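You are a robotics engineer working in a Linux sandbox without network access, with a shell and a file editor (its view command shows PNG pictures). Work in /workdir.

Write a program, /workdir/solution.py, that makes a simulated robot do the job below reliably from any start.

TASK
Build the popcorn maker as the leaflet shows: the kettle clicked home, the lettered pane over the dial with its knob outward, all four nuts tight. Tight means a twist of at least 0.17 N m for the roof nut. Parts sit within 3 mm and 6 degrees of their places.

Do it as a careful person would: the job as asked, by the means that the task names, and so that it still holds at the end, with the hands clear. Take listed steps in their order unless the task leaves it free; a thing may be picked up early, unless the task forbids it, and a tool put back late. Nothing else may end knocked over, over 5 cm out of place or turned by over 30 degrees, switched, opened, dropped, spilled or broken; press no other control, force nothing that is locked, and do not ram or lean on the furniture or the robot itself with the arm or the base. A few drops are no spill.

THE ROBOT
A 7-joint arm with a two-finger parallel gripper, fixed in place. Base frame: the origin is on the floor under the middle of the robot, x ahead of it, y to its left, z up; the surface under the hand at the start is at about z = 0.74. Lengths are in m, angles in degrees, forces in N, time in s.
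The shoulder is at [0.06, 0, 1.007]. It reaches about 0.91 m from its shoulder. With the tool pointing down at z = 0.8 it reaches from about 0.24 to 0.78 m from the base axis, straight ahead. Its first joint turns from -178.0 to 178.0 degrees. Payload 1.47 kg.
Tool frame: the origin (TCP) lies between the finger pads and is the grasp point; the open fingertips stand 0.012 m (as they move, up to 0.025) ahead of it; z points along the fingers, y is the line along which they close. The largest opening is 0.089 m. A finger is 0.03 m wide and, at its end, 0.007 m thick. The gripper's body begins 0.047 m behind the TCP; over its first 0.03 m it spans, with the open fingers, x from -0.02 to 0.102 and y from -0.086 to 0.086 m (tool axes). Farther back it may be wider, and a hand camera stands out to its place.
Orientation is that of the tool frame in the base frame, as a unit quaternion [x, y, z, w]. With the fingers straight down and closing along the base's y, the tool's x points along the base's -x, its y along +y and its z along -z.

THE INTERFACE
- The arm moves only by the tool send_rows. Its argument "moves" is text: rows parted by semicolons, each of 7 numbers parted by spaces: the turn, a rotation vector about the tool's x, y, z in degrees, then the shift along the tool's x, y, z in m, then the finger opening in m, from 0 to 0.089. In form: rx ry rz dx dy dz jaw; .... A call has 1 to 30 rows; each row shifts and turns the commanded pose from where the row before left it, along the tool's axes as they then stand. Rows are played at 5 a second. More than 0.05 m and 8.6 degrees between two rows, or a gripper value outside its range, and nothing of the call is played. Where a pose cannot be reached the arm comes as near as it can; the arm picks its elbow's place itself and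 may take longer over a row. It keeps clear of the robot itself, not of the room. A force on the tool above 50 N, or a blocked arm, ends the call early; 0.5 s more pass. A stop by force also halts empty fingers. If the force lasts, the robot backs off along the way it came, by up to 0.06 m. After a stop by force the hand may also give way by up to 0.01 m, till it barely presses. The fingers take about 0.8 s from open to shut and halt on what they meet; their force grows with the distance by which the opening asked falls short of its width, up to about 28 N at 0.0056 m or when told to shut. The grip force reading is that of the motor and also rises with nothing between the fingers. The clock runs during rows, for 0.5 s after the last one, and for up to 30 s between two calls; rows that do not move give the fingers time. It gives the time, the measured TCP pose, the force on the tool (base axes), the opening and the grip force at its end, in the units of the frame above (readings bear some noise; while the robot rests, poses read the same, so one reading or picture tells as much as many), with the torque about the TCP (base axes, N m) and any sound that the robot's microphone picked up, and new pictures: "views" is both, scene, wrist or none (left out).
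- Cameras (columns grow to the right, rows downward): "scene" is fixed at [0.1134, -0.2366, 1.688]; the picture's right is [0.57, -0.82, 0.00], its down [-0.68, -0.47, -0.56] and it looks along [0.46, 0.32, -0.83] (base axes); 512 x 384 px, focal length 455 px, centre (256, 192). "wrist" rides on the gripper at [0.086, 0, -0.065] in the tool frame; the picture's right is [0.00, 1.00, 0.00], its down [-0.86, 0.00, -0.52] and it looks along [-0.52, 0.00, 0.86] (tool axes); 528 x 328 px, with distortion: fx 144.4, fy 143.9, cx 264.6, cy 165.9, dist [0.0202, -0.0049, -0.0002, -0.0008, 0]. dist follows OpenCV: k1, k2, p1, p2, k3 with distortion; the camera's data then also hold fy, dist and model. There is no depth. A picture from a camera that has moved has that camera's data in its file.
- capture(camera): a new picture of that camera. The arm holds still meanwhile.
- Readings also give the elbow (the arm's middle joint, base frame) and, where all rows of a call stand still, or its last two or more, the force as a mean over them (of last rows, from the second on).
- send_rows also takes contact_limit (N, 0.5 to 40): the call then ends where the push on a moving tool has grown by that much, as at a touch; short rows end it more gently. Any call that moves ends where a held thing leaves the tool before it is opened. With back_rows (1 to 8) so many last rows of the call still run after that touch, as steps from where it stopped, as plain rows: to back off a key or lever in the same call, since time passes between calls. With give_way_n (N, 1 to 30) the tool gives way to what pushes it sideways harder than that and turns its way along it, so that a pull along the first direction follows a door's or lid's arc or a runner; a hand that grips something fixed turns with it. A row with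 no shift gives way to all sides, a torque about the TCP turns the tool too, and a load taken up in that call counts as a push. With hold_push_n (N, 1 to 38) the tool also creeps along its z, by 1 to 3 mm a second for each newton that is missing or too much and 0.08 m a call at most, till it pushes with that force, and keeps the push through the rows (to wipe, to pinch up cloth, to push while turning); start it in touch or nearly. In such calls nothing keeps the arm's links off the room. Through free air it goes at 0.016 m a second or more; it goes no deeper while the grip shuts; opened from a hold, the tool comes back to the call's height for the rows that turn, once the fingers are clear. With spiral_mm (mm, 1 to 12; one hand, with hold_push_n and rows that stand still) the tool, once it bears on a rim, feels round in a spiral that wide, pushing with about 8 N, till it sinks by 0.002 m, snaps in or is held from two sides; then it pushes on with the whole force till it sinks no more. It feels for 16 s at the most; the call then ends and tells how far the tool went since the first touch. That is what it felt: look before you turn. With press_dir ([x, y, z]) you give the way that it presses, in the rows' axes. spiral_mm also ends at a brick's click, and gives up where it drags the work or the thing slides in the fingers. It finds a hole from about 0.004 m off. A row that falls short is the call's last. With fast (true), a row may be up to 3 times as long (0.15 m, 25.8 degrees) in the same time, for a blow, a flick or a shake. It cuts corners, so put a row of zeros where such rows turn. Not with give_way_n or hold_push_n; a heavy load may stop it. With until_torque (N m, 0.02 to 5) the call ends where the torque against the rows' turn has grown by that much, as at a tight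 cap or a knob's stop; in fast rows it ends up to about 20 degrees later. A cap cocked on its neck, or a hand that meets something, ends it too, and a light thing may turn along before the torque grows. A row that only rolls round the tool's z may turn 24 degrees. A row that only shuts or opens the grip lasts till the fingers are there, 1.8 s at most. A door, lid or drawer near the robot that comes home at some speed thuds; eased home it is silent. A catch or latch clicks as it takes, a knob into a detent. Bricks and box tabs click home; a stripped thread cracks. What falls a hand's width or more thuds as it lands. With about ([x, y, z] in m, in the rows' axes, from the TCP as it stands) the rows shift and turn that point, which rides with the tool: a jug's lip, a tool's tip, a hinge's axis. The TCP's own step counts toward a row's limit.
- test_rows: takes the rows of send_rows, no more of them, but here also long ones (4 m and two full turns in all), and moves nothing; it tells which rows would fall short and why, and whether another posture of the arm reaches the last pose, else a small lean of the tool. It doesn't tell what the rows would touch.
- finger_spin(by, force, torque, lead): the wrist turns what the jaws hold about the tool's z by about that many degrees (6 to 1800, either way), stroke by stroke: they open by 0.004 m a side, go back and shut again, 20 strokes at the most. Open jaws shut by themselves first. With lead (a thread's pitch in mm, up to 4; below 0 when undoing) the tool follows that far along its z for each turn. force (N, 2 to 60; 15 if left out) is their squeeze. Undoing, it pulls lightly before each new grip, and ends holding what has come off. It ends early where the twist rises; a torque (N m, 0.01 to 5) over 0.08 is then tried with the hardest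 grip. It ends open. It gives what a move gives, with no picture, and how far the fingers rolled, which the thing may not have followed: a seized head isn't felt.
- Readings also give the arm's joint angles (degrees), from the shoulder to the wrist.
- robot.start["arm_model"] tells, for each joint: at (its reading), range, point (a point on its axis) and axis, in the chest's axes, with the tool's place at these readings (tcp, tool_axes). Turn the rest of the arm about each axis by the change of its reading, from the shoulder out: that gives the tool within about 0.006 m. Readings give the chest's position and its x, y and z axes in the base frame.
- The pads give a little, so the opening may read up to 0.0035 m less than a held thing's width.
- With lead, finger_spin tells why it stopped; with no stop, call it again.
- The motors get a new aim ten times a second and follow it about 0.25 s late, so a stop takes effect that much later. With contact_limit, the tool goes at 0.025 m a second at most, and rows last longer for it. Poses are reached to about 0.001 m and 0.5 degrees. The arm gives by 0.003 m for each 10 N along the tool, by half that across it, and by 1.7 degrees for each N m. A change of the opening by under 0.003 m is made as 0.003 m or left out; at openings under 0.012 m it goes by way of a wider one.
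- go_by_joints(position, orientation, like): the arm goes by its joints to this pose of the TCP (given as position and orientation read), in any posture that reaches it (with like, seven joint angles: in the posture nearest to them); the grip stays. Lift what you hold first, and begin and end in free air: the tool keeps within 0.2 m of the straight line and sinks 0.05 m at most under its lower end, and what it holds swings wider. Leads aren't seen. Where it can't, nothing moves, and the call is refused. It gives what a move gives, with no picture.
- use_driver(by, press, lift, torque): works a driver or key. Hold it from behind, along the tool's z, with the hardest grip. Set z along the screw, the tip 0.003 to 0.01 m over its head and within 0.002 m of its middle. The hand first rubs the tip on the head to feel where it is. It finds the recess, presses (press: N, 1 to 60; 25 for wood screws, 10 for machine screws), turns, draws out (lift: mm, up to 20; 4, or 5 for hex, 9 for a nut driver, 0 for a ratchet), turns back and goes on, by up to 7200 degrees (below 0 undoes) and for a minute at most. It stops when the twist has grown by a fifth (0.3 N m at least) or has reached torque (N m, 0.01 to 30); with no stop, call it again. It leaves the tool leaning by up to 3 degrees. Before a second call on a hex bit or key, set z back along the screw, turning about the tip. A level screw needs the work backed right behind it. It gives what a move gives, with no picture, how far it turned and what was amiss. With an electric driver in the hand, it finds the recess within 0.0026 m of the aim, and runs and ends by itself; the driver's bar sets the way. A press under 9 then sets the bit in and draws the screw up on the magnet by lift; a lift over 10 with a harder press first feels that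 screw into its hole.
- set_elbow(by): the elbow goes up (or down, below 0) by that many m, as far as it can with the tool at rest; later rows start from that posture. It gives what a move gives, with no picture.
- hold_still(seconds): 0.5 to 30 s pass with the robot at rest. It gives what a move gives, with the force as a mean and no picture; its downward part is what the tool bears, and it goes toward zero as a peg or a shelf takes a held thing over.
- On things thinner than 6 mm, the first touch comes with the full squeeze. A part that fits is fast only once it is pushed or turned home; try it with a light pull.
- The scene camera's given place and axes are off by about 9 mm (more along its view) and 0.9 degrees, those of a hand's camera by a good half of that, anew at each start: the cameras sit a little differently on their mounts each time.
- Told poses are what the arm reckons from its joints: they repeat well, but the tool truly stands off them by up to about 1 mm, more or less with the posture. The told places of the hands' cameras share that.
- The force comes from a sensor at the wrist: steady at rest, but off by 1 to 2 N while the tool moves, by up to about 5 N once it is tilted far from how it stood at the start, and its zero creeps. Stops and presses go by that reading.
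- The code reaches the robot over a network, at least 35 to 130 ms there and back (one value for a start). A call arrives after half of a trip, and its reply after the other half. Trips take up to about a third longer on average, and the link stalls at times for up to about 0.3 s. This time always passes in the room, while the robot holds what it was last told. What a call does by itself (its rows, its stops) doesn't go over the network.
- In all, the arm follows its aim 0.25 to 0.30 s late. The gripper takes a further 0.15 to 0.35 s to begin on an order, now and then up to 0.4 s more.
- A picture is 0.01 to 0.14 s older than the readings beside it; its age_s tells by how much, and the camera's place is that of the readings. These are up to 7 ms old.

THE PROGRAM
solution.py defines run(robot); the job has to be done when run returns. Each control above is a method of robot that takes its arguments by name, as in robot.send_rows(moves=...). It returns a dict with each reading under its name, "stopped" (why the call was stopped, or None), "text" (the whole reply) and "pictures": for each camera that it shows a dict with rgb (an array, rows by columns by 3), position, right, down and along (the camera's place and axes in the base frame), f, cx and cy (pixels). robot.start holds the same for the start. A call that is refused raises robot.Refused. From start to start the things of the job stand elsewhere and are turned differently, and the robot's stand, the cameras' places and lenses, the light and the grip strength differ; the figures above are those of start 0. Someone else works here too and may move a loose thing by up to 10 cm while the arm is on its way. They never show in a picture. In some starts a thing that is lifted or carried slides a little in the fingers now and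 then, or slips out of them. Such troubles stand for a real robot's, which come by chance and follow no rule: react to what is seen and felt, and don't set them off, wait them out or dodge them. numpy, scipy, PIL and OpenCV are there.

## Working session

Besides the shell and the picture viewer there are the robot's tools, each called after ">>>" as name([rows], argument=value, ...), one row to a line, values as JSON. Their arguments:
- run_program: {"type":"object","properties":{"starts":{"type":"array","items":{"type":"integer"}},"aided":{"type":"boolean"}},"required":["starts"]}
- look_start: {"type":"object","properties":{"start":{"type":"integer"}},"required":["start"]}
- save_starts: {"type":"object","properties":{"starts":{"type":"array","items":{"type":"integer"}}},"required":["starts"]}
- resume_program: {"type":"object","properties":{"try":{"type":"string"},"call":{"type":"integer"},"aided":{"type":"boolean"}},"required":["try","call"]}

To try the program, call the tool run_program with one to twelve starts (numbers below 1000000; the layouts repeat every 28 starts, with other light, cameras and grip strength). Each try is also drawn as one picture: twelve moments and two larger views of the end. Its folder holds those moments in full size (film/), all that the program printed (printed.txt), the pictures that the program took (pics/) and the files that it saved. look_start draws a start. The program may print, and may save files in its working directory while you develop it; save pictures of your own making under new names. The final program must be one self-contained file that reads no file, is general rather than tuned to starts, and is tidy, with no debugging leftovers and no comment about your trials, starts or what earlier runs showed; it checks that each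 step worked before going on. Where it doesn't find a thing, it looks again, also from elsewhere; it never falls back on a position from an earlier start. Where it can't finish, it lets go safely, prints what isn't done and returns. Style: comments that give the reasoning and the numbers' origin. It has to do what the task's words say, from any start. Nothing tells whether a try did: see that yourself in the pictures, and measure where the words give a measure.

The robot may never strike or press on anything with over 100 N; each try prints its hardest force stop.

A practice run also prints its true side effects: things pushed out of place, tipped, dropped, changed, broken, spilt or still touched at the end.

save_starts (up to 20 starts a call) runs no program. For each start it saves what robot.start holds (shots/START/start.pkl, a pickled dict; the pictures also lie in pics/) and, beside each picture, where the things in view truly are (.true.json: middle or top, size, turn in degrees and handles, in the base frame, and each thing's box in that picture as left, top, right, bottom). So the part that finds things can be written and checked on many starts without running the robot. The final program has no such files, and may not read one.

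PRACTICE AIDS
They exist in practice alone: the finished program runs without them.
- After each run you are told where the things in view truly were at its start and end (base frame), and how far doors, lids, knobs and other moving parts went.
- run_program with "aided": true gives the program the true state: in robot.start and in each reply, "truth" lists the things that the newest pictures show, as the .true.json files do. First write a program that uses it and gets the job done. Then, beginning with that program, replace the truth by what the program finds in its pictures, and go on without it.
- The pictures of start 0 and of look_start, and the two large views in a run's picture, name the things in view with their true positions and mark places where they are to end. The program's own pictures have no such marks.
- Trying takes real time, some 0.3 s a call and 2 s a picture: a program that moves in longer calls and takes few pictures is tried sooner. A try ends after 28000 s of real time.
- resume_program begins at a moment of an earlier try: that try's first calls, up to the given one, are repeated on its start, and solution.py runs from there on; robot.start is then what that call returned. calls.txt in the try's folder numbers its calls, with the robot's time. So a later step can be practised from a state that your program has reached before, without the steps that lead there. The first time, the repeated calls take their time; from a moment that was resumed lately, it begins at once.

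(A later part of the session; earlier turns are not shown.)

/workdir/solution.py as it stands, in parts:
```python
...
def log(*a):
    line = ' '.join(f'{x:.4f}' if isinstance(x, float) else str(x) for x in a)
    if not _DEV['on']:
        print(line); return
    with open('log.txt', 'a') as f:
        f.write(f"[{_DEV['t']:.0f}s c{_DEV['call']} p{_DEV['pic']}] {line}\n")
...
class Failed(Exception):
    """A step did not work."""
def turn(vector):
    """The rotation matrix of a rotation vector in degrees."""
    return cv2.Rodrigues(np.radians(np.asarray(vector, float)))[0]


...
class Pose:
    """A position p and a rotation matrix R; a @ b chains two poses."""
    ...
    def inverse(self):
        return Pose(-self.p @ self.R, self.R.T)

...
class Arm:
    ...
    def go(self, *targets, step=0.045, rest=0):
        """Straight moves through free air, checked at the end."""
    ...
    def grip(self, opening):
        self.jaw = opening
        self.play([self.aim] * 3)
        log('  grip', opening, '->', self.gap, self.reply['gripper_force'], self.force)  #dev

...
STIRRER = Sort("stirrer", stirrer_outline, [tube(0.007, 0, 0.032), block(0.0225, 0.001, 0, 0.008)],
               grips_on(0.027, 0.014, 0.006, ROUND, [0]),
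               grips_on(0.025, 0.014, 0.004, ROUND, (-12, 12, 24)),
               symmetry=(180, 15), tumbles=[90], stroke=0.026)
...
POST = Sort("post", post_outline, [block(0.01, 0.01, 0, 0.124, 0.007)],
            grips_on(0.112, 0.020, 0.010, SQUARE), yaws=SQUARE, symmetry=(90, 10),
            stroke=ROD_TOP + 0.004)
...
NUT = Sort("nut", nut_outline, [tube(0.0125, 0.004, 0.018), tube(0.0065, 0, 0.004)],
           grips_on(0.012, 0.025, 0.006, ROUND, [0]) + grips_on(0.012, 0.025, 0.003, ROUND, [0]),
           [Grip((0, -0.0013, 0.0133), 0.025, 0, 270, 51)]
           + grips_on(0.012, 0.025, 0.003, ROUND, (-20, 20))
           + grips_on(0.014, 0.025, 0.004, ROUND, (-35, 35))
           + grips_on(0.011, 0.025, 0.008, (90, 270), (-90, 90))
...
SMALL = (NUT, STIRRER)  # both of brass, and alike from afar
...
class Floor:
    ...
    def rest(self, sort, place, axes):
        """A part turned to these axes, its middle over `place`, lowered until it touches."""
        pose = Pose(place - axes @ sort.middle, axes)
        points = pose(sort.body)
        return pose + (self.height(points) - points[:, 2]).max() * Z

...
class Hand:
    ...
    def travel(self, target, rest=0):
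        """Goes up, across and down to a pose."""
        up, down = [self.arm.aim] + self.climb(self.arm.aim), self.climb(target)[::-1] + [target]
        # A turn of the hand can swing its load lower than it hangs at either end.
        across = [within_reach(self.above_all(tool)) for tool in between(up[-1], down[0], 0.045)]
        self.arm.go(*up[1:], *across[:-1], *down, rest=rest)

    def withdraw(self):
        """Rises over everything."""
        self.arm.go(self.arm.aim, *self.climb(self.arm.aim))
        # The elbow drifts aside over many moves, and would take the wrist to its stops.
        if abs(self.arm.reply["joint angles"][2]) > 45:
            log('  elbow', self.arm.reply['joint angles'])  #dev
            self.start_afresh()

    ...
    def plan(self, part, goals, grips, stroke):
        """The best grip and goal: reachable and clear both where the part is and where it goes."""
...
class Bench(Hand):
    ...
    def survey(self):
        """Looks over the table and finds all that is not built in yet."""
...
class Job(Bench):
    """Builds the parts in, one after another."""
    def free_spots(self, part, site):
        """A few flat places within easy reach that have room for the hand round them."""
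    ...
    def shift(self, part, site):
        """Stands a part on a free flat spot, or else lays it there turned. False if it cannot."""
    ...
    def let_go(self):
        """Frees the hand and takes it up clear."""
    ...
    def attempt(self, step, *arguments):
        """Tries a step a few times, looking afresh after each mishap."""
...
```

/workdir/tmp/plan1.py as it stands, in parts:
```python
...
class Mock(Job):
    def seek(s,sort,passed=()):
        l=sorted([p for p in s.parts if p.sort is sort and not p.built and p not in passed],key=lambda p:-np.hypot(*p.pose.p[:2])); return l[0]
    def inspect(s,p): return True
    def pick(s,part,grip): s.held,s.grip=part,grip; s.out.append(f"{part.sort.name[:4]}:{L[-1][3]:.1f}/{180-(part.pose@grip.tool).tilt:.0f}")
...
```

```bash
cd /workdir && cat dev/build.py | head -30; cat > dev/stage1.py <<'E'


def run(robot):
    try:
        job = Job(robot); job.attempt(job.survey); site = job.base.pose
        rng = np.random.default_rng(int(abs(robot.start['position'][0]) * 1e5))
        done = []
        def topple(sort, tilt, drop, pretend=False):
            part = job.seek(sort, done); done.append(part)
            if part.pose.tilt > 4: return
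            spots = job.free_spots(part, site)[:3]
            for _ in range(12):
                h = rng.uniform(0, 360)
                goals = [job.floor.rest(sort, s, turn(h * Z) @ turn(tilt * X)) + drop * Z for s in spots]
                c = job.plan(part, goals, sort.all_grips, 0.02)
                if c: break
            job.pick(part, c[0]); job.travel(c[1] @ job.hold.inverse(), rest=1)
            part.pose = job.floor.rest(sort, c[1].p * (1, 1, 0), np.eye(3)); job.held = None; job.arm.loaded = False
            job.arm.grip(0.05); job.arm.go(job.arm.aim + 0.04 * Z); job.withdraw()
        def invert():
            part = job.seek(NUT, done); done.append(part)
            F = Pose(0.022 * Z, turn(180 * X))
            if part.pose.tilt < 4:
                part.pose = part.pose @ F; job.shift(part, site)
                part.pose = job.floor.rest(NUT, (part.pose @ F)(NUT.middle) * (1, 1, 0), (part.pose @ F).R); job.inspect(part)
            part.pose = part.pose @ F
            job.shift(part, site)
            if part.pose.tilt > 30: job.shift(part, site)
        for step in ((topple, POST, 22, 0.005), (topple, STIRRER, 50, 0.02), (topple, NUT, 55, 0.05), (invert,)):
            try: step[0](*step[1:])
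            except Failed as e: log('STAGE', e); job.let_go()
        log('=== staged'); job.survey()
        def right():
            for _ in range(12):
                for p in list(job.parts):
                    if (p.sort in SMALL or p.pose.tilt > 30) and p.certainty < 1 and not job.inspect(p): job.parts.remove(p); job.lost = True; raise Failed('gone')
                todo = [p for p in job.parts if p.sort in (POST, NUT, STIRRER) and p.pose.tilt > 30]
                if not todo: return
                if not any(job.shift(p, site) and not setattr(p, 'certainty', 0) for p in todo): raise Failed('cannot shift')
        print(job.attempt(right), [(p.sort.name, round(p.pose.tilt)) for p in job.parts if p.sort in (POST, NUT, STIRRER)])
    except Exception: log(_tb.format_exc()); print(_tb.format_exc()[-200:])
E
python3 dev/build.py dev dev/stage1.py; tail -3 solution.py | cut -c1-100; python3 dev/build.py lib; python3 tmp/plan1.py 6 7 13 16 20 26 | cut -c1-200; python3 dev/build.py dev dev/stage1.py
```

```text
import sys,glob,re
mode=sys.argv[1]; src=''.join(open(f).read() for f in sorted(glob.glob('/workdir/dev/p[0-9]*.py')))
if mode=='final':
    src=re.sub(r'(?ms)^ *#<dev\n.*?^ *#>dev\n','',src)
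    src=''.join(l for l in src.splitlines(True) if not l.rstrip().endswith('#dev'))
    src=re.sub(r'\n{4,}','\n\n\n',src).rstrip()+'\n'
for f in sys.argv[2:]: src+='\n'+open(f).read()
open('/workdir/solution.py' if mode!='lib' else '/workdir/dev/sol.py','w').write(src)
compile(src,'solution.py','exec')
                if not any(job.shift(p, site) and not setattr(p, 'certainty', 0) for p in todo): rai
        print(job.attempt(right), [(p.sort.name, round(p.pose.tilt)) for p in job.parts if p.sort in
    except Exception: log(_tb.format_exc()); print(_tb.format_exc()[-200:])
6 [0.04  0.006 0.043] >> >> stir:4.2/0 side:5.7/36 nut:5.9/39 >> nut:5.8/39 >> 3s
7 [0.    0.056 0.056] nut:3.4/0 >> >> stir:4.2/0 4s
13 [0.04  0.009 0.047] nut:6.7/39 >> stir:4.2/0 2s
16 [0.04  0.    0.038] stir:4.2/0 >> raked >> 3s
20 [0.    0.076 0.076] >> stir:4.3/0 2s
26 [0.036 0.012 0.046] >> stir:4.2/0 side:10.1/48 2s
```

>>> run_program(starts=[159,147,168,185], aided=true)

```text
start 159: the program ran to its end; ended at 437 s after 201 calls; force stops 0; side effects: none; picture: runs/028_start159/film.png
truly, at the start (base frame, m): popcorn maker base middle [0.664, 0.04, 0.839], turned -90.0 degrees; popcorn catcher middle [0.678, 0.21, 0.76], turned -90.0 degrees; kernel stirrer middle [0.401, -0.041, 0.756], turned -86.0 degrees; kettle lid middle [0.569, -0.14, 0.759], turned 57.0 degrees; corner post middle [0.523, 0.425, 0.81], turned -90.0 degrees; corner post middle [0.523, 0.355, 0.81], turned -90.0 degrees; corner post middle [0.523, 0.285, 0.81], turned -90.0 degrees; corner post middle [0.523, 0.215, 0.81], turned -90.0 degrees; side pane middle [0.726, -0.28, 0.807], turned -90.0 degrees; side pane middle [0.661, -0.28, 0.807], turned -90.0 degrees; side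 pane middle [0.596, -0.28, 0.807], turned -90.0 degrees; hatch pane middle [0.525, -0.28, 0.807], turned -90.0 degrees; popcorn maker roof middle [0.668, 0.375, 0.767], turned -90.0 degrees; popping kettle middle [0.784, -0.135, 0.768], turned -152.0 degrees; roof nut middle [0.464, 0.222, 0.749], turned 116.0 degrees; roof nut middle [0.484, 0.1, 0.757], turned 155.0 degrees
truly, at the end (base frame, m): popcorn maker base middle [0.664, 0.04, 0.839], turned -90.0 degrees; popcorn catcher middle [0.678, 0.21, 0.76], turned -90.0 degrees; kernel stirrer middle [0.41, -0.054, 0.756], turned -53.0 degrees; kettle lid middle [0.569, -0.14, 0.759], turned 57.0 degrees; corner post middle [0.419, 0.45, 0.802], turned 15.0 degrees; corner post middle [0.523, 0.355, 0.81], turned -90.0 degrees; corner post middle [0.523, 0.285, 0.81], turned -90.0 degrees; corner post middle [0.523, 0.215, 0.81], turned -90.0 degrees; side pane middle [0.726, -0.28, 0.807], turned -90.0 degrees; side pane middle [0.661, -0.28, 0.807], turned -90.0 degrees; side pane middle [0.596, -0.28, 0.807], turned -90.0 degrees; hatch pane middle [0.525, -0.28, 0.807], turned -90.0 degrees; popcorn maker roof middle [0.668, 0.375, 0.767], turned -90.0 degrees; popping kettle middle [0.784, -0.135, 0.768], turned -152.0 degrees; roof nut middle [0.464, 0.222, 0.749], turned 116.0 degrees; roof nut middle [0.484, 0.1, 0.757], turned 155.0 degrees
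True [('post', 0), ('post', 0), ('post', 0), ('post', 0), ('nut', 0), ('nut', 0), ('nut', 0), ('nut', 0), ('stirrer', 0)]

start 147: the program ran to its end; ended at 615 s after 266 calls; force stops 0; side effects: none; picture: runs/028_start147/film.png
truly, at the start (base frame, m): popcorn maker base middle [0.593, 0.11, 0.839], turned -96.0 degrees; popcorn catcher middle [0.68, 0.348, 0.76], turned 22.0 degrees; kernel stirrer middle [0.465, -0.055, 0.76], turned -167.0 degrees; kettle lid middle [0.761, 0.078, 0.759], turned 137.0 degrees; corner post middle [0.523, 0.525, 0.81], turned -90.0 degrees; corner post middle [0.523, 0.455, 0.81], turned -90.0 degrees; corner post middle [0.523, 0.385, 0.81], turned -90.0 degrees; corner post middle [0.523, 0.315, 0.81], turned -90.0 degrees; side pane middle [0.726, -0.18, 0.807], turned -90.0 degrees; side pane middle [0.661, -0.18, 0.807], turned -90.0 degrees; side pane middle [0.596, -0.18, 0.807], turned -90.0 degrees; hatch pane middle [0.525, -0.18, 0.807], turned -90.0 degrees; popcorn maker roof middle [0.639, 0.522, 0.767], turned 173.0 degrees; popping kettle middle [0.678, -0.047, 0.772], turned -122.0 degrees; roof nut middle [0.532, 0.256, 0.757], turned -117.0 degrees; roof nut middle [0.398, 0.258, 0.749], turned -89.0 degrees
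truly, at the end (base frame, m): popcorn maker base middle [0.593, 0.11, 0.839], turned -96.0 degrees; popcorn catcher middle [0.68, 0.348, 0.76], turned 22.0 degrees; kernel stirrer middle [0.465, -0.055, 0.76], turned -167.0 degrees; kettle lid middle [0.761, 0.078, 0.759], turned 137.0 degrees; corner post middle [0.427, 0.453, 0.75], turned -32.0 degrees; corner post middle [0.523, 0.455, 0.81], turned -90.0 degrees; corner post middle [0.523, 0.385, 0.81], turned -90.0 degrees; corner post middle [0.523, 0.315, 0.81], turned -90.0 degrees; side pane middle [0.726, -0.18, 0.807], turned -90.0 degrees; side pane middle [0.661, -0.18, 0.807], turned -90.0 degrees; side pane middle [0.596, -0.18, 0.807], turned -90.0 degrees; hatch pane middle [0.529, -0.18, 0.808], turned -90.0 degrees; popcorn maker roof middle [0.639, 0.522, 0.767], turned 173.0 degrees; popping kettle middle [0.678, -0.047, 0.772], turned -122.0 degrees; roof nut middle [0.408, 0.383, 0.752], turned 85.0 degrees; roof nut middle [0.464, 0.027, 0.749], turned 81.0 degrees
Mishap: gone.
Mishap: gone.
Mishap: gone.
Mishap: gone.
Mishap: gone.
False [('post', 0), ('post', 0), ('post', 0), ('nut', 0), ('nut', 0), ('nut', 0), ('stirrer', 12), ('nut', 90)]

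start 168: the program ran to its end; ended at 525 s after 240 calls; force stops 0; side effects: popper post0 is still touched; picture: runs/028_start168/film.png
truly, at the start (base frame, m): popcorn maker base middle [0.664, 0.09, 0.839], turned -90.0 degrees; popcorn catcher middle [0.64, 0.287, 0.76], turned -75.0 degrees; kernel stirrer middle [0.466, -0.258, 0.756], turned 106.0 degrees; kettle lid middle [0.569, -0.099, 0.759], turned 148.0 degrees; corner post middle [0.523, 0.475, 0.81], turned -90.0 degrees; corner post middle [0.523, 0.405, 0.81], turned -90.0 degrees; corner post middle [0.523, 0.335, 0.81], turned -90.0 degrees; corner post middle [0.523, 0.265, 0.81], turned -90.0 degrees; side pane middle [0.726, -0.23, 0.807], turned -90.0 degrees; side pane middle [0.661, -0.23, 0.807], turned -90.0 degrees; side pane middle [0.596, -0.23, 0.807], turned -90.0 degrees; hatch pane middle [0.525, -0.23, 0.807], turned -90.0 degrees; popcorn maker roof middle [0.645, 0.481, 0.767], turned -6.0 degrees; popping kettle middle [0.719, -0.095, 0.772], turned -147.0 degrees; roof nut middle [0.414, 0.098, 0.749], turned -110.0 degrees; roof nut middle [0.464, 0.008, 0.749], turned -177.0 degrees
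truly, at the end (base frame, m): popcorn maker base middle [0.664, 0.09, 0.839], turned -90.0 degrees; popcorn catcher middle [0.64, 0.287, 0.76], turned -75.0 degrees; kernel stirrer middle [0.421, -0.184, 0.756], turned -21.0 degrees; kettle lid middle [0.569, -0.099, 0.759], turned 148.0 degrees; corner post middle [0.42, 0.23, 0.775], turned 114.0 degrees; corner post middle [0.523, 0.405, 0.81], turned -90.0 degrees; corner post middle [0.523, 0.335, 0.81], turned -90.0 degrees; corner post middle [0.523, 0.265, 0.81], turned -90.0 degrees; side pane middle [0.726, -0.23, 0.807], turned -90.0 degrees; side pane middle [0.661, -0.23, 0.807], turned -90.0 degrees; side pane middle [0.596, -0.23, 0.807], turned -90.0 degrees; hatch pane middle [0.525, -0.23, 0.807], turned -90.0 degrees; popcorn maker roof middle [0.645, 0.481, 0.767], turned -6.0 degrees; popping kettle middle [0.719, -0.095, 0.772], turned -147.0 degrees; roof nut middle [0.414, 0.098, 0.749], turned -110.0 degrees; roof nut middle [0.38, -0.271, 0.752], turned -5.0 degrees
e 292, in vstack
    return _nx.concatenate(arrs, 0, dtype=dtype, casting=casting)
           ~~~~~~~~~~~~~~~^^^^^^^^^^^^^^^^^^^^^^^^^^^^^^^^^^^^^^^
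ValueError: need at least one array to concatenate

start 185: the program ran to its end; ended at 1176 s after 527 calls; force stops 0; side effects: popper board is still touched; picture: runs/028_start185/film.png
truly, at the start (base frame, m): popcorn maker base middle [0.553, 0.045, 0.839], turned -11.0 degrees; popcorn catcher middle [0.678, 0.21, 0.76], turned -90.0 degrees; kernel stirrer middle [0.512, -0.091, 0.764], turned -156.0 degrees; kettle lid middle [0.6, -0.126, 0.759], turned -107.0 degrees; corner post middle [0.523, 0.425, 0.81], turned -90.0 degrees; corner post middle [0.523, 0.355, 0.81], turned -90.0 degrees; corner post middle [0.523, 0.285, 0.81], turned -90.0 degrees; corner post middle [0.523, 0.215, 0.81], turned -90.0 degrees; side pane middle [0.726, -0.28, 0.807], turned -90.0 degrees; side pane middle [0.661, -0.28, 0.807], turned -90.0 degrees; side pane middle [0.596, -0.28, 0.807], turned -90.0 degrees; hatch pane middle [0.525, -0.28, 0.807], turned -90.0 degrees; popcorn maker roof middle [0.668, 0.375, 0.767], turned -90.0 degrees; popping kettle middle [0.728, -0.154, 0.772], turned 45.0 degrees; roof nut middle [0.377, 0.471, 0.749], turned -1.0 degrees; roof nut middle [0.36, -0.041, 0.749], turned 99.0 degrees
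truly, at the end (base frame, m): popcorn maker base middle [0.553, 0.045, 0.839], turned -11.0 degrees; popcorn catcher middle [0.678, 0.21, 0.76], turned -90.0 degrees; kernel stirrer middle [0.508, -0.14, 0.755], turned 51.0 degrees; kettle lid middle [0.6, -0.126, 0.759], turned -107.0 degrees; corner post middle [0.438, 0.315, 0.754], turned 54.0 degrees; corner post middle [0.523, 0.355, 0.81], turned -90.0 degrees; corner post middle [0.523, 0.285, 0.81], turned -90.0 degrees; corner post middle [0.523, 0.215, 0.81], turned -90.0 degrees; side pane middle [0.726, -0.28, 0.807], turned -90.0 degrees; side pane middle [0.661, -0.28, 0.807], turned -90.0 degrees; side pane middle [0.596, -0.28, 0.807], turned -90.0 degrees; hatch pane middle [0.524, -0.28, 0.807], turned -90.0 degrees; popcorn maker roof middle [0.668, 0.375, 0.767], turned -90.0 degrees; popping kettle middle [0.728, -0.154, 0.772], turned 45.0 degrees; roof nut middle [0.39, 0.316, 0.749], turned -39.0 degrees; roof nut middle [0.315, -0.129, 0.749], turned 97.0 degrees
Mishap: gone.
Mishap: gone.
Mishap: the fingers met something on their way to the stirrer.
Mishap: the fingers met something on their way to the stirrer.
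Mishap: the fingers met something on their way to the stirrer.
False [('post', 0), ('post', 0), ('post', 0), ('post', 90), ('nut', 0), ('nut', 0), ('nut', 0), ('nut', 0), ('stirrer', 90)]
```

```bash
cd /workdir; ls runs | tail -8; wc -l dev/p[0-9]*.py; cat dev/stage1.py
```

```text
027_start160
027_start161
027_start163
027_start165
028_start147
028_start159
028_start168
028_start185
   132 dev/p1_head.py
   185 dev/p2_arm.py
   258 dev/p3_vision.py
   247 dev/p4_parts.py
   279 dev/p5_find.py
   303 dev/p6_hand.py
   208 dev/p7_look.py
   472 dev/p8_job.py
  2084 total


def run(robot):
    try:
        job = Job(robot); job.attempt(job.survey); site = job.base.pose
        rng = np.random.default_rng(int(abs(robot.start['position'][0]) * 1e5))
        done = []
        def topple(sort, tilt, drop, pretend=False):
            part = job.seek(sort, done); done.append(part)
            if part.pose.tilt > 4: return
            spots = job.free_spots(part, site)[:3]
            for _ in range(12):
                h = rng.uniform(0, 360)
                goals = [job.floor.rest(sort, s, turn(h * Z) @ turn(tilt * X)) + drop * Z for s in spots]
                c = job.plan(part, goals, sort.all_grips, 0.02)
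                if c: break
            job.pick(part, c[0]); job.travel(c[1] @ job.hold.inverse(), rest=1)
            part.pose = job.floor.rest(sort, c[1].p * (1, 1, 0), np.eye(3)); job.held = None; job.arm.loaded = False
            job.arm.grip(0.05); job.arm.go(job.arm.aim + 0.04 * Z); job.withdraw()
        def invert():
            part = job.seek(NUT, done); done.append(part)
            F = Pose(0.022 * Z, turn(180 * X))
            if part.pose.tilt < 4:
                part.pose = part.pose @ F; job.shift(part, site)
                part.pose = job.floor.rest(NUT, (part.pose @ F)(NUT.middle) * (1, 1, 0), (part.pose @ F).R); job.inspect(part)
            part.pose = part.pose @ F
            job.shift(part, site)
            if part.pose.tilt > 30: job.shift(part, site)
        for step in ((topple, POST, 22, 0.005), (topple, STIRRER, 50, 0.02), (topple, NUT, 55, 0.05), (invert,)):
            try: step[0](*step[1:])
            except Failed as e: log('STAGE', e); job.let_go()
        log('=== staged'); job.survey()
        def right():
            for _ in range(12):
                for p in list(job.parts):
                    if (p.sort in SMALL or p.pose.tilt > 30) and p.certainty < 1 and not job.inspect(p): job.parts.remove(p); job.lost = True; raise Failed('gone')
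                todo = [p for p in job.parts if p.sort in (POST, NUT, STIRRER) and p.pose.tilt > 30]
                if not todo: return
                if not any(job.shift(p, site) and not setattr(p, 'certainty', 0) for p in todo): raise Failed('cannot shift')
        print(job.attempt(right), [(p.sort.name, round(p.pose.tilt)) for p in job.parts if p.sort in (POST, NUT, STIRRER)])
    except Exception: log(_tb.format_exc()); print(_tb.format_exc()[-200:])
```

```bash
cd /workdir; cat dev/p1_head.py dev/p2_arm.py
```

```text
"""Builds the popcorn maker in the order of its leaflet.

The hand camera is calibrated on the maker's base. Every part is then found, measured by
fitting its known edges to close pictures, gripped, measured again in the fingers, felt into
its place, and checked there.

Lengths are in m, angles in degrees, forces in N. The sizes of the parts and of the hand were
measured in calibrated pictures; the other figures of the robot come from its description.
"""
import functools
import itertools

import cv2
import numpy as np
from scipy import ndimage
from scipy.spatial.transform import Rotation

#<dev
import json as _json, os as _os, time as _time
cv2.setNumThreads(1)
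np.set_printoptions(precision=4, suppress=True, linewidth=200)
_DEV = {'t': 0.0, 'n': 0, 'pic': 0, 'call': 0, 'on': True}
_KEYS = {'time','position','orientation','ft_force','ft_torque','finger_gap','gripper_force','joint angles','elbow','chest position','chest axes','stopped','text','pictures','truth','taken','mean force',"joints allow a turn about the tool's z of"}
def log(*a):
    line = ' '.join(f'{x:.4f}' if isinstance(x, float) else str(x) for x in a)
    if not _DEV['on']:
        print(line); return
    with open('log.txt', 'a') as f:
        f.write(f"[{_DEV['t']:.0f}s c{_DEV['call']} p{_DEV['pic']}] {line}\n")
def dbg(name, view, E, size=300, pad=14):
    if len(E) == 0 or _DEV.get('nodbg'): return
    uv = view.project(E[:, :3]); lo, hi = uv.min(0) - pad, uv.max(0) + pad
    c = (lo + hi) / 2; s = size / min(500, (hi - lo).max())
    M = np.array([[s, 0, size / 2 - s * c[0]], [0, s, size / 2 - s * c[1]]])
    im = cv2.warpAffine(np.ascontiguousarray(view.rgb[..., ::-1]).astype(np.uint8), M, (size, size), flags=cv2.INTER_CUBIC)
    for p in uv @ M[:, :2].T + M[:, 2]:
        if abs(p).max() < 2000: cv2.circle(im, (int(p[0] * 8), int(p[1] * 8)), 6, (0, 255, 0), -1, cv2.LINE_AA, 3)
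    _DEV['n'] += 1
    cv2.putText(im, f"{_DEV['n']} p{getattr(view,'number',0)} {name}", (2, 12), 0, 0.42, (255, 0, 255), 1, cv2.LINE_AA)
    if _DEV['on']: cv2.imwrite(f"dbg_{_DEV['n']:03d}.jpg", im)
    else: _DEV.setdefault('ims', []).append(im)
#>dev

# ---------------------------------------------------------------------------- geometry

X, Y, Z = np.eye(3)
DOWN = np.diag([1.0, -1.0, -1.0])  # fingers down, the camera on the side away from the robot


class Failed(Exception):
    """A step did not work."""


def turn(vector):
    """The rotation matrix of a rotation vector in degrees."""
    return cv2.Rodrigues(np.radians(np.asarray(vector, float)))[0]


def rotvec(matrix):
    return Rotation.from_matrix(matrix).as_rotvec(degrees=True)


def unit(vector):
    return vector / max(np.linalg.norm(vector), 1e-12)


def level(heading):
    """The level unit vector that points along a heading."""
    return np.array([np.cos(np.radians(heading)), np.sin(np.radians(heading)), 0.0])


def heading_of(vector):
    return np.degrees(np.arctan2(vector[1], vector[0]))


def wrap(angle, period=360.0):
    return (angle + period / 2) % period - period / 2


def tipping(axis):
    """The shortest rotation, as a vector, that takes the vertical to this axis."""
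    return unit(np.cross(Z, axis)) * np.degrees(np.arccos(np.clip(axis[2], -1, 1)))


def flat_distance(a, b):
    return np.linalg.norm((np.asarray(a) - b)[..., :2], axis=-1)


class Pose:
    """A position p and a rotation matrix R; a @ b chains two poses."""

    def __init__(self, p=(0, 0, 0), R=None):
        self.p = np.array(p, float)
        self.R = np.eye(3) if R is None else R

    def __matmul__(self, other):
        return Pose(self(other.p), self.R @ other.R)

    def __call__(self, points):
        return np.asarray(points, float) @ self.R.T + self.p

    def __add__(self, shift):
        return Pose(self.p + shift, self.R)

    def inverse(self):
        return Pose(-self.p @ self.R, self.R.T)

    def at_height(self, z):
        return self + (z - self.p[2]) * Z

    @property
    def yaw(self):
        return heading_of(self.R[:, 0])

    @property
    def tilt(self):
        return np.degrees(np.arccos(np.clip(self.R[2, 2], -1, 1)))
    #<dev
    def __repr__(self):
        return f'<{self.p[0]:.4f} {self.p[1]:.4f} {self.p[2]:.4f} yaw {self.yaw:.1f} tilt {self.tilt:.1f}>'
    #>dev


def upright(p, yaw=0.0):
    return Pose(p, turn(yaw * Z))


def hand_axes(heading, lean=0.0):
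    """Tool axes with the camera toward `heading`; a lean above 0 swings the fingers that way."""
    return turn(heading * Z) @ turn(-lean * Y) @ DOWN


# ---------------------------------------------------------------------------- the arm

SHOULDER = np.array([0.06, 0.0, 1.007])
CAMERA = Pose((0.086, 0.0, -0.065), turn(-31.15 * Y) @ turn(90 * Z))  # in the tool frame
OPEN = 0.089


def tip_length(gap):
    """How far the fingertips stand ahead of the TCP: they swing on links 0.055 m long."""
    return np.sqrt(0.055 ** 2 - (gap / 2 - 0.009) ** 2) - 0.030


def hand_boxes(gap):
    """Boxes round the hand and wrist in the tool frame, as [box, low or high corner, axis]."""
    tip, half = tip_length(gap), gap / 2
    boxes = [((-0.021, -0.048, -0.077), (0.021, 0.048, -0.047)),  # front of the body
             ((-0.037, -0.050, -0.150), (0.037, 0.050, -0.077)),  # body
             ((-0.048, -0.048, -0.270), (0.048, 0.048, -0.150)),  # wrist
             ((0.069, -0.015, -0.095), (0.103, 0.015, -0.049)),   # camera
             ((0.030, -0.005, -0.125), (0.075, 0.005, -0.075)),   # its stalk
             ((-0.062, -0.018, -0.125), (-0.025, 0.018, -0.081))]  # housing opposite it
    finger = [((-0.015, half, tip - 0.026), (0.015, half + 0.007, tip)),
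              ((-0.005, half, tip - 0.026), (0.005, half + 0.014, tip - 0.007)),  # rib on its back
              ((-0.016, half, tip - 0.060), (0.016, half + 0.016, tip - 0.026)),
              ((-0.016, half / 2, -0.060), (0.016, half + 0.032, tip - 0.046)),
              ((-0.012, 0.030, -0.095), (0.012, 0.058 + 0.32 * gap, -0.045))]
    boxes += finger + [((a[0], -b[1], a[2]), (b[0], -a[1], b[2])) for a, b in finger]
    return np.array(boxes)


def corners(box):
    return np.array(list(itertools.product(*np.transpose(box))))


def wrist_state(tool):
    """With the elbow on top: the spare reach at a tool pose, and the last two joints' angles.

    From the arm's model: upper arm 0.298 m, forearm 0.351 m with its axis 12.75 degrees below
    that line, and the wrist's centre 0.247 m behind the TCP and 0.076 m aside.
    """
    along = tool.R[:, 2]
    flange = tool.p - SHOULDER - 0.247 * along
    forearm = unit(flange)
    for _ in range(3):
        aside = unit(forearm - (forearm @ along) * along)
        wrist = flange - 0.076 * aside
        length = np.linalg.norm(wrist)
        bend = np.arccos(min(1, (length ** 2 + 0.351 ** 2 - 0.298 ** 2) / (2 * length * 0.351)))
        pitch = np.arcsin(wrist[2] / length) - bend - np.radians(12.75)
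        forearm = np.cos(pitch) * unit(wrist * (1, 1, 0)) + np.sin(pitch) * Z
    return (0.649 - length, np.degrees(np.arccos(np.clip(forearm @ along, -1, 1))),
            np.degrees(np.arctan2(-aside @ tool.R[:, 1], aside @ tool.R[:, 0])))


def reachable(tool):
    """Neither stretched nor folded flat, the wrist bent, and clear of its stops at 175."""
    spare, bend, roll = wrist_state(tool)
    folded = bend < 15 or tool.R[:, 2] @ level(heading_of(tool.p)) > 0.3 and spare > 0.36
    return 0.008 < spare < 0.48 and abs(roll) < 150 and not folded


def between(a, b, step, turn_step=8.0):
    """Poses on a straight line from a to b; the hand never rolls through its joint's stop."""
    def split(tool):
        tip = tipping(-tool.R[:, 2])
        roll = heading_of((turn(-tip) @ tool.R)[:, 0])
        azimuth = heading_of(tool.p)
        return tip, azimuth + wrap(roll - azimuth)

    (tip_a, roll_a), (tip_b, roll_b) = split(a), split(b)
    angle = np.hypot(np.linalg.norm(tip_b - tip_a), roll_b - roll_a) * 1.05
    count = max(1, int(np.ceil(max(np.linalg.norm(b.p - a.p) / step, angle / turn_step))))
    return [Pose(a.p + s * (b.p - a.p),
                 turn(tip_a + s * (tip_b - tip_a)) @ hand_axes(roll_a + s * (roll_b - roll_a)))
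            for s in np.arange(1, count + 1) / count]


class Arm:
    """Moves the tool by poses in the base frame.

    Rows add to the robot's own aim, which it does not report. `aim` is our reckoning of it.
    """

    def __init__(self, robot):
        self.robot = robot
        self.jaw = min(OPEN, robot.start["finger_gap"])
        self.loaded = False  # whether the fingers are meant to be holding something
        self.sounds = []
        self._read(robot.start)
        self._resync()

    def _read(self, reply):
        self.reply = reply
        self.tool = Pose(reply["position"], Rotation.from_quat(reply["orientation"]).as_matrix())
        self.gap = reply["finger_gap"]
        self.force = np.array(reply["ft_force"])
        self.stopped = reply["stopped"]
        self.sounds.append(str(reply.get("heard")))
        _DEV['t'] = reply['time']  #dev

    def _resync(self):
        self.aim, self.arrivals = self.tool, 1

    def call(self, name, **arguments):
        """Calls a control that leaves the robot's aim where the tool ends."""
        _DEV['call'] += 1  #dev
        self._read(getattr(self.robot, name)(**arguments))
        log(name, {k: v for k, v in arguments.items() if k != 'moves'}, self.tool, 'gap', self.gap, 'F', self.force, '|', self.stopped and self.stopped[:90], '|', ' / '.join(l for l in self.reply['text'].split('\n') if l.split(':')[0] not in ('time', 'position', 'orientation', 'ft_force', 'finger_gap', 'gripper_force', 'joint angles', 'elbow', 'chest position', 'chest axes', 'stopped') and not l.startswith(('joints allow','stopped in'))))  #dev
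        self._resync()
        return self.reply

    def play(self, poses, **options):
        """Sends one row for each pose. True if all of them were played."""
        for first in range(0, len(poses), 30):
            rows = []
            for pose in poses[first:first + 30]:
                move = self.aim.inverse() @ pose
                rows.append(" ".join(f"{v:.5f}" for v in (*rotvec(move.R), *move.p, self.jaw)))
                self.aim = pose
            _DEV['call'] += 1  #dev
            self._read(self.robot.send_rows(moves="; ".join(rows), **options))
            if 'hold_push_n' in options or 'give_way_n' in options or self.stopped or set(self.reply) - _KEYS: log('  rows', len(rows), options, 'off', np.round((self.tool.p - self.aim.p) * 1e3, 1), self.tool, 'gap', self.gap, 'F', self.force, '|', self.stopped and self.stopped[:90], '|', ' / '.join(l for l in self.reply['text'].split('\n') if l.split(':')[0] not in ('time', 'position', 'orientation', 'ft_force', 'finger_gap', 'gripper_force', 'joint angles', 'elbow', 'chest position', 'chest axes', 'stopped') and not l.startswith(('joints allow','stopped in'))))  #dev
            if self.stopped or "hold_push_n" in options or "give_way_n" in options:
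                self._resync()
            if self.stopped:
                if self.loaded and "left the tool" in self.stopped:
                    raise Failed("a part slipped out of the fingers")
                return False
        return True

    def push(self, target, step=0.002, **options):
        """A straight move that may meet something. True if it was not stopped."""
        return self.play(between(self.aim, target, step), **options)

    def go(self, *targets, step=0.045, rest=0):
        """Straight moves through free air, checked at the end."""
        for _ in range(3):
            poses = []
            for target in targets:
                poses += between(poses[-1] if poses else self.aim, target, step)
            if not self.play(poses + poses[-1:] * rest):
                if "left the tool" in self.stopped:
                    continue  # empty fingers have only come off something that they touched
                raise Failed(f"a move was stopped: {self.stopped}")
            miss = self.tool.p - self.aim.p
            twist = rotvec(self.tool.R @ self.aim.R.T)
            if np.linalg.norm(miss) < 0.004 and np.linalg.norm(twist) < 1.5:
                # The joints move in steps of about 1.5 mm at the tool, so each arrival is a
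                # noisy reading of the robot's aim: average them.
                self.arrivals = min(self.arrivals + 1, 8)
                self.aim = Pose(self.aim.p + miss / self.arrivals,
                                turn(twist / self.arrivals) @ self.aim.R)
                return
            log('  missed', targets[-1], miss, twist, self.reply['joint angles'])  #dev
            self._resync()
            targets = targets[-1:]
        raise Failed("the arm does not reach a pose")

    def settle(self, target, tolerance=0.0003, point=(0, 0, 0), tries=6):
        """Goes to a pose until a point that rides with the tool is sideways within tolerance.

        A slightly different height puts the joints on other steps, and so gives a new chance.
        """
        nudge = np.zeros(3)
        for attempt in range(tries):
            self.go(target + nudge, step=0.015)
            miss = (self.tool(point) - target(point)) * (1, 1, 0)
            if np.linalg.norm(miss) < tolerance * (1 + attempt / 6):
                break
            nudge = 0.5 * nudge * (1, 1, 0) - 0.6 * miss + 0.0007 * ((attempt + 1) % 3) * Z
        log('  settle', attempt, np.round(miss * 1e3, 2))  #dev

    def grip(self, opening):
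        self.jaw = opening
        self.play([self.aim] * 3)
        log('  grip', opening, '->', self.gap, self.reply['gripper_force'], self.force)  #dev

    def untwist(self, tool):
        """Goes to a pose high in free air, in the plain posture with the elbow on top."""
        _, bend, roll = wrist_state(tool)
        like = [heading_of(tool.p - SHOULDER), -10, 0, 120, 0, bend, roll]
        self.call("go_by_joints", position=tool.p.tolist(),
                  orientation=Rotation.from_matrix(tool.R).as_quat().tolist(),
                  like=[float(angle) for angle in like])
```

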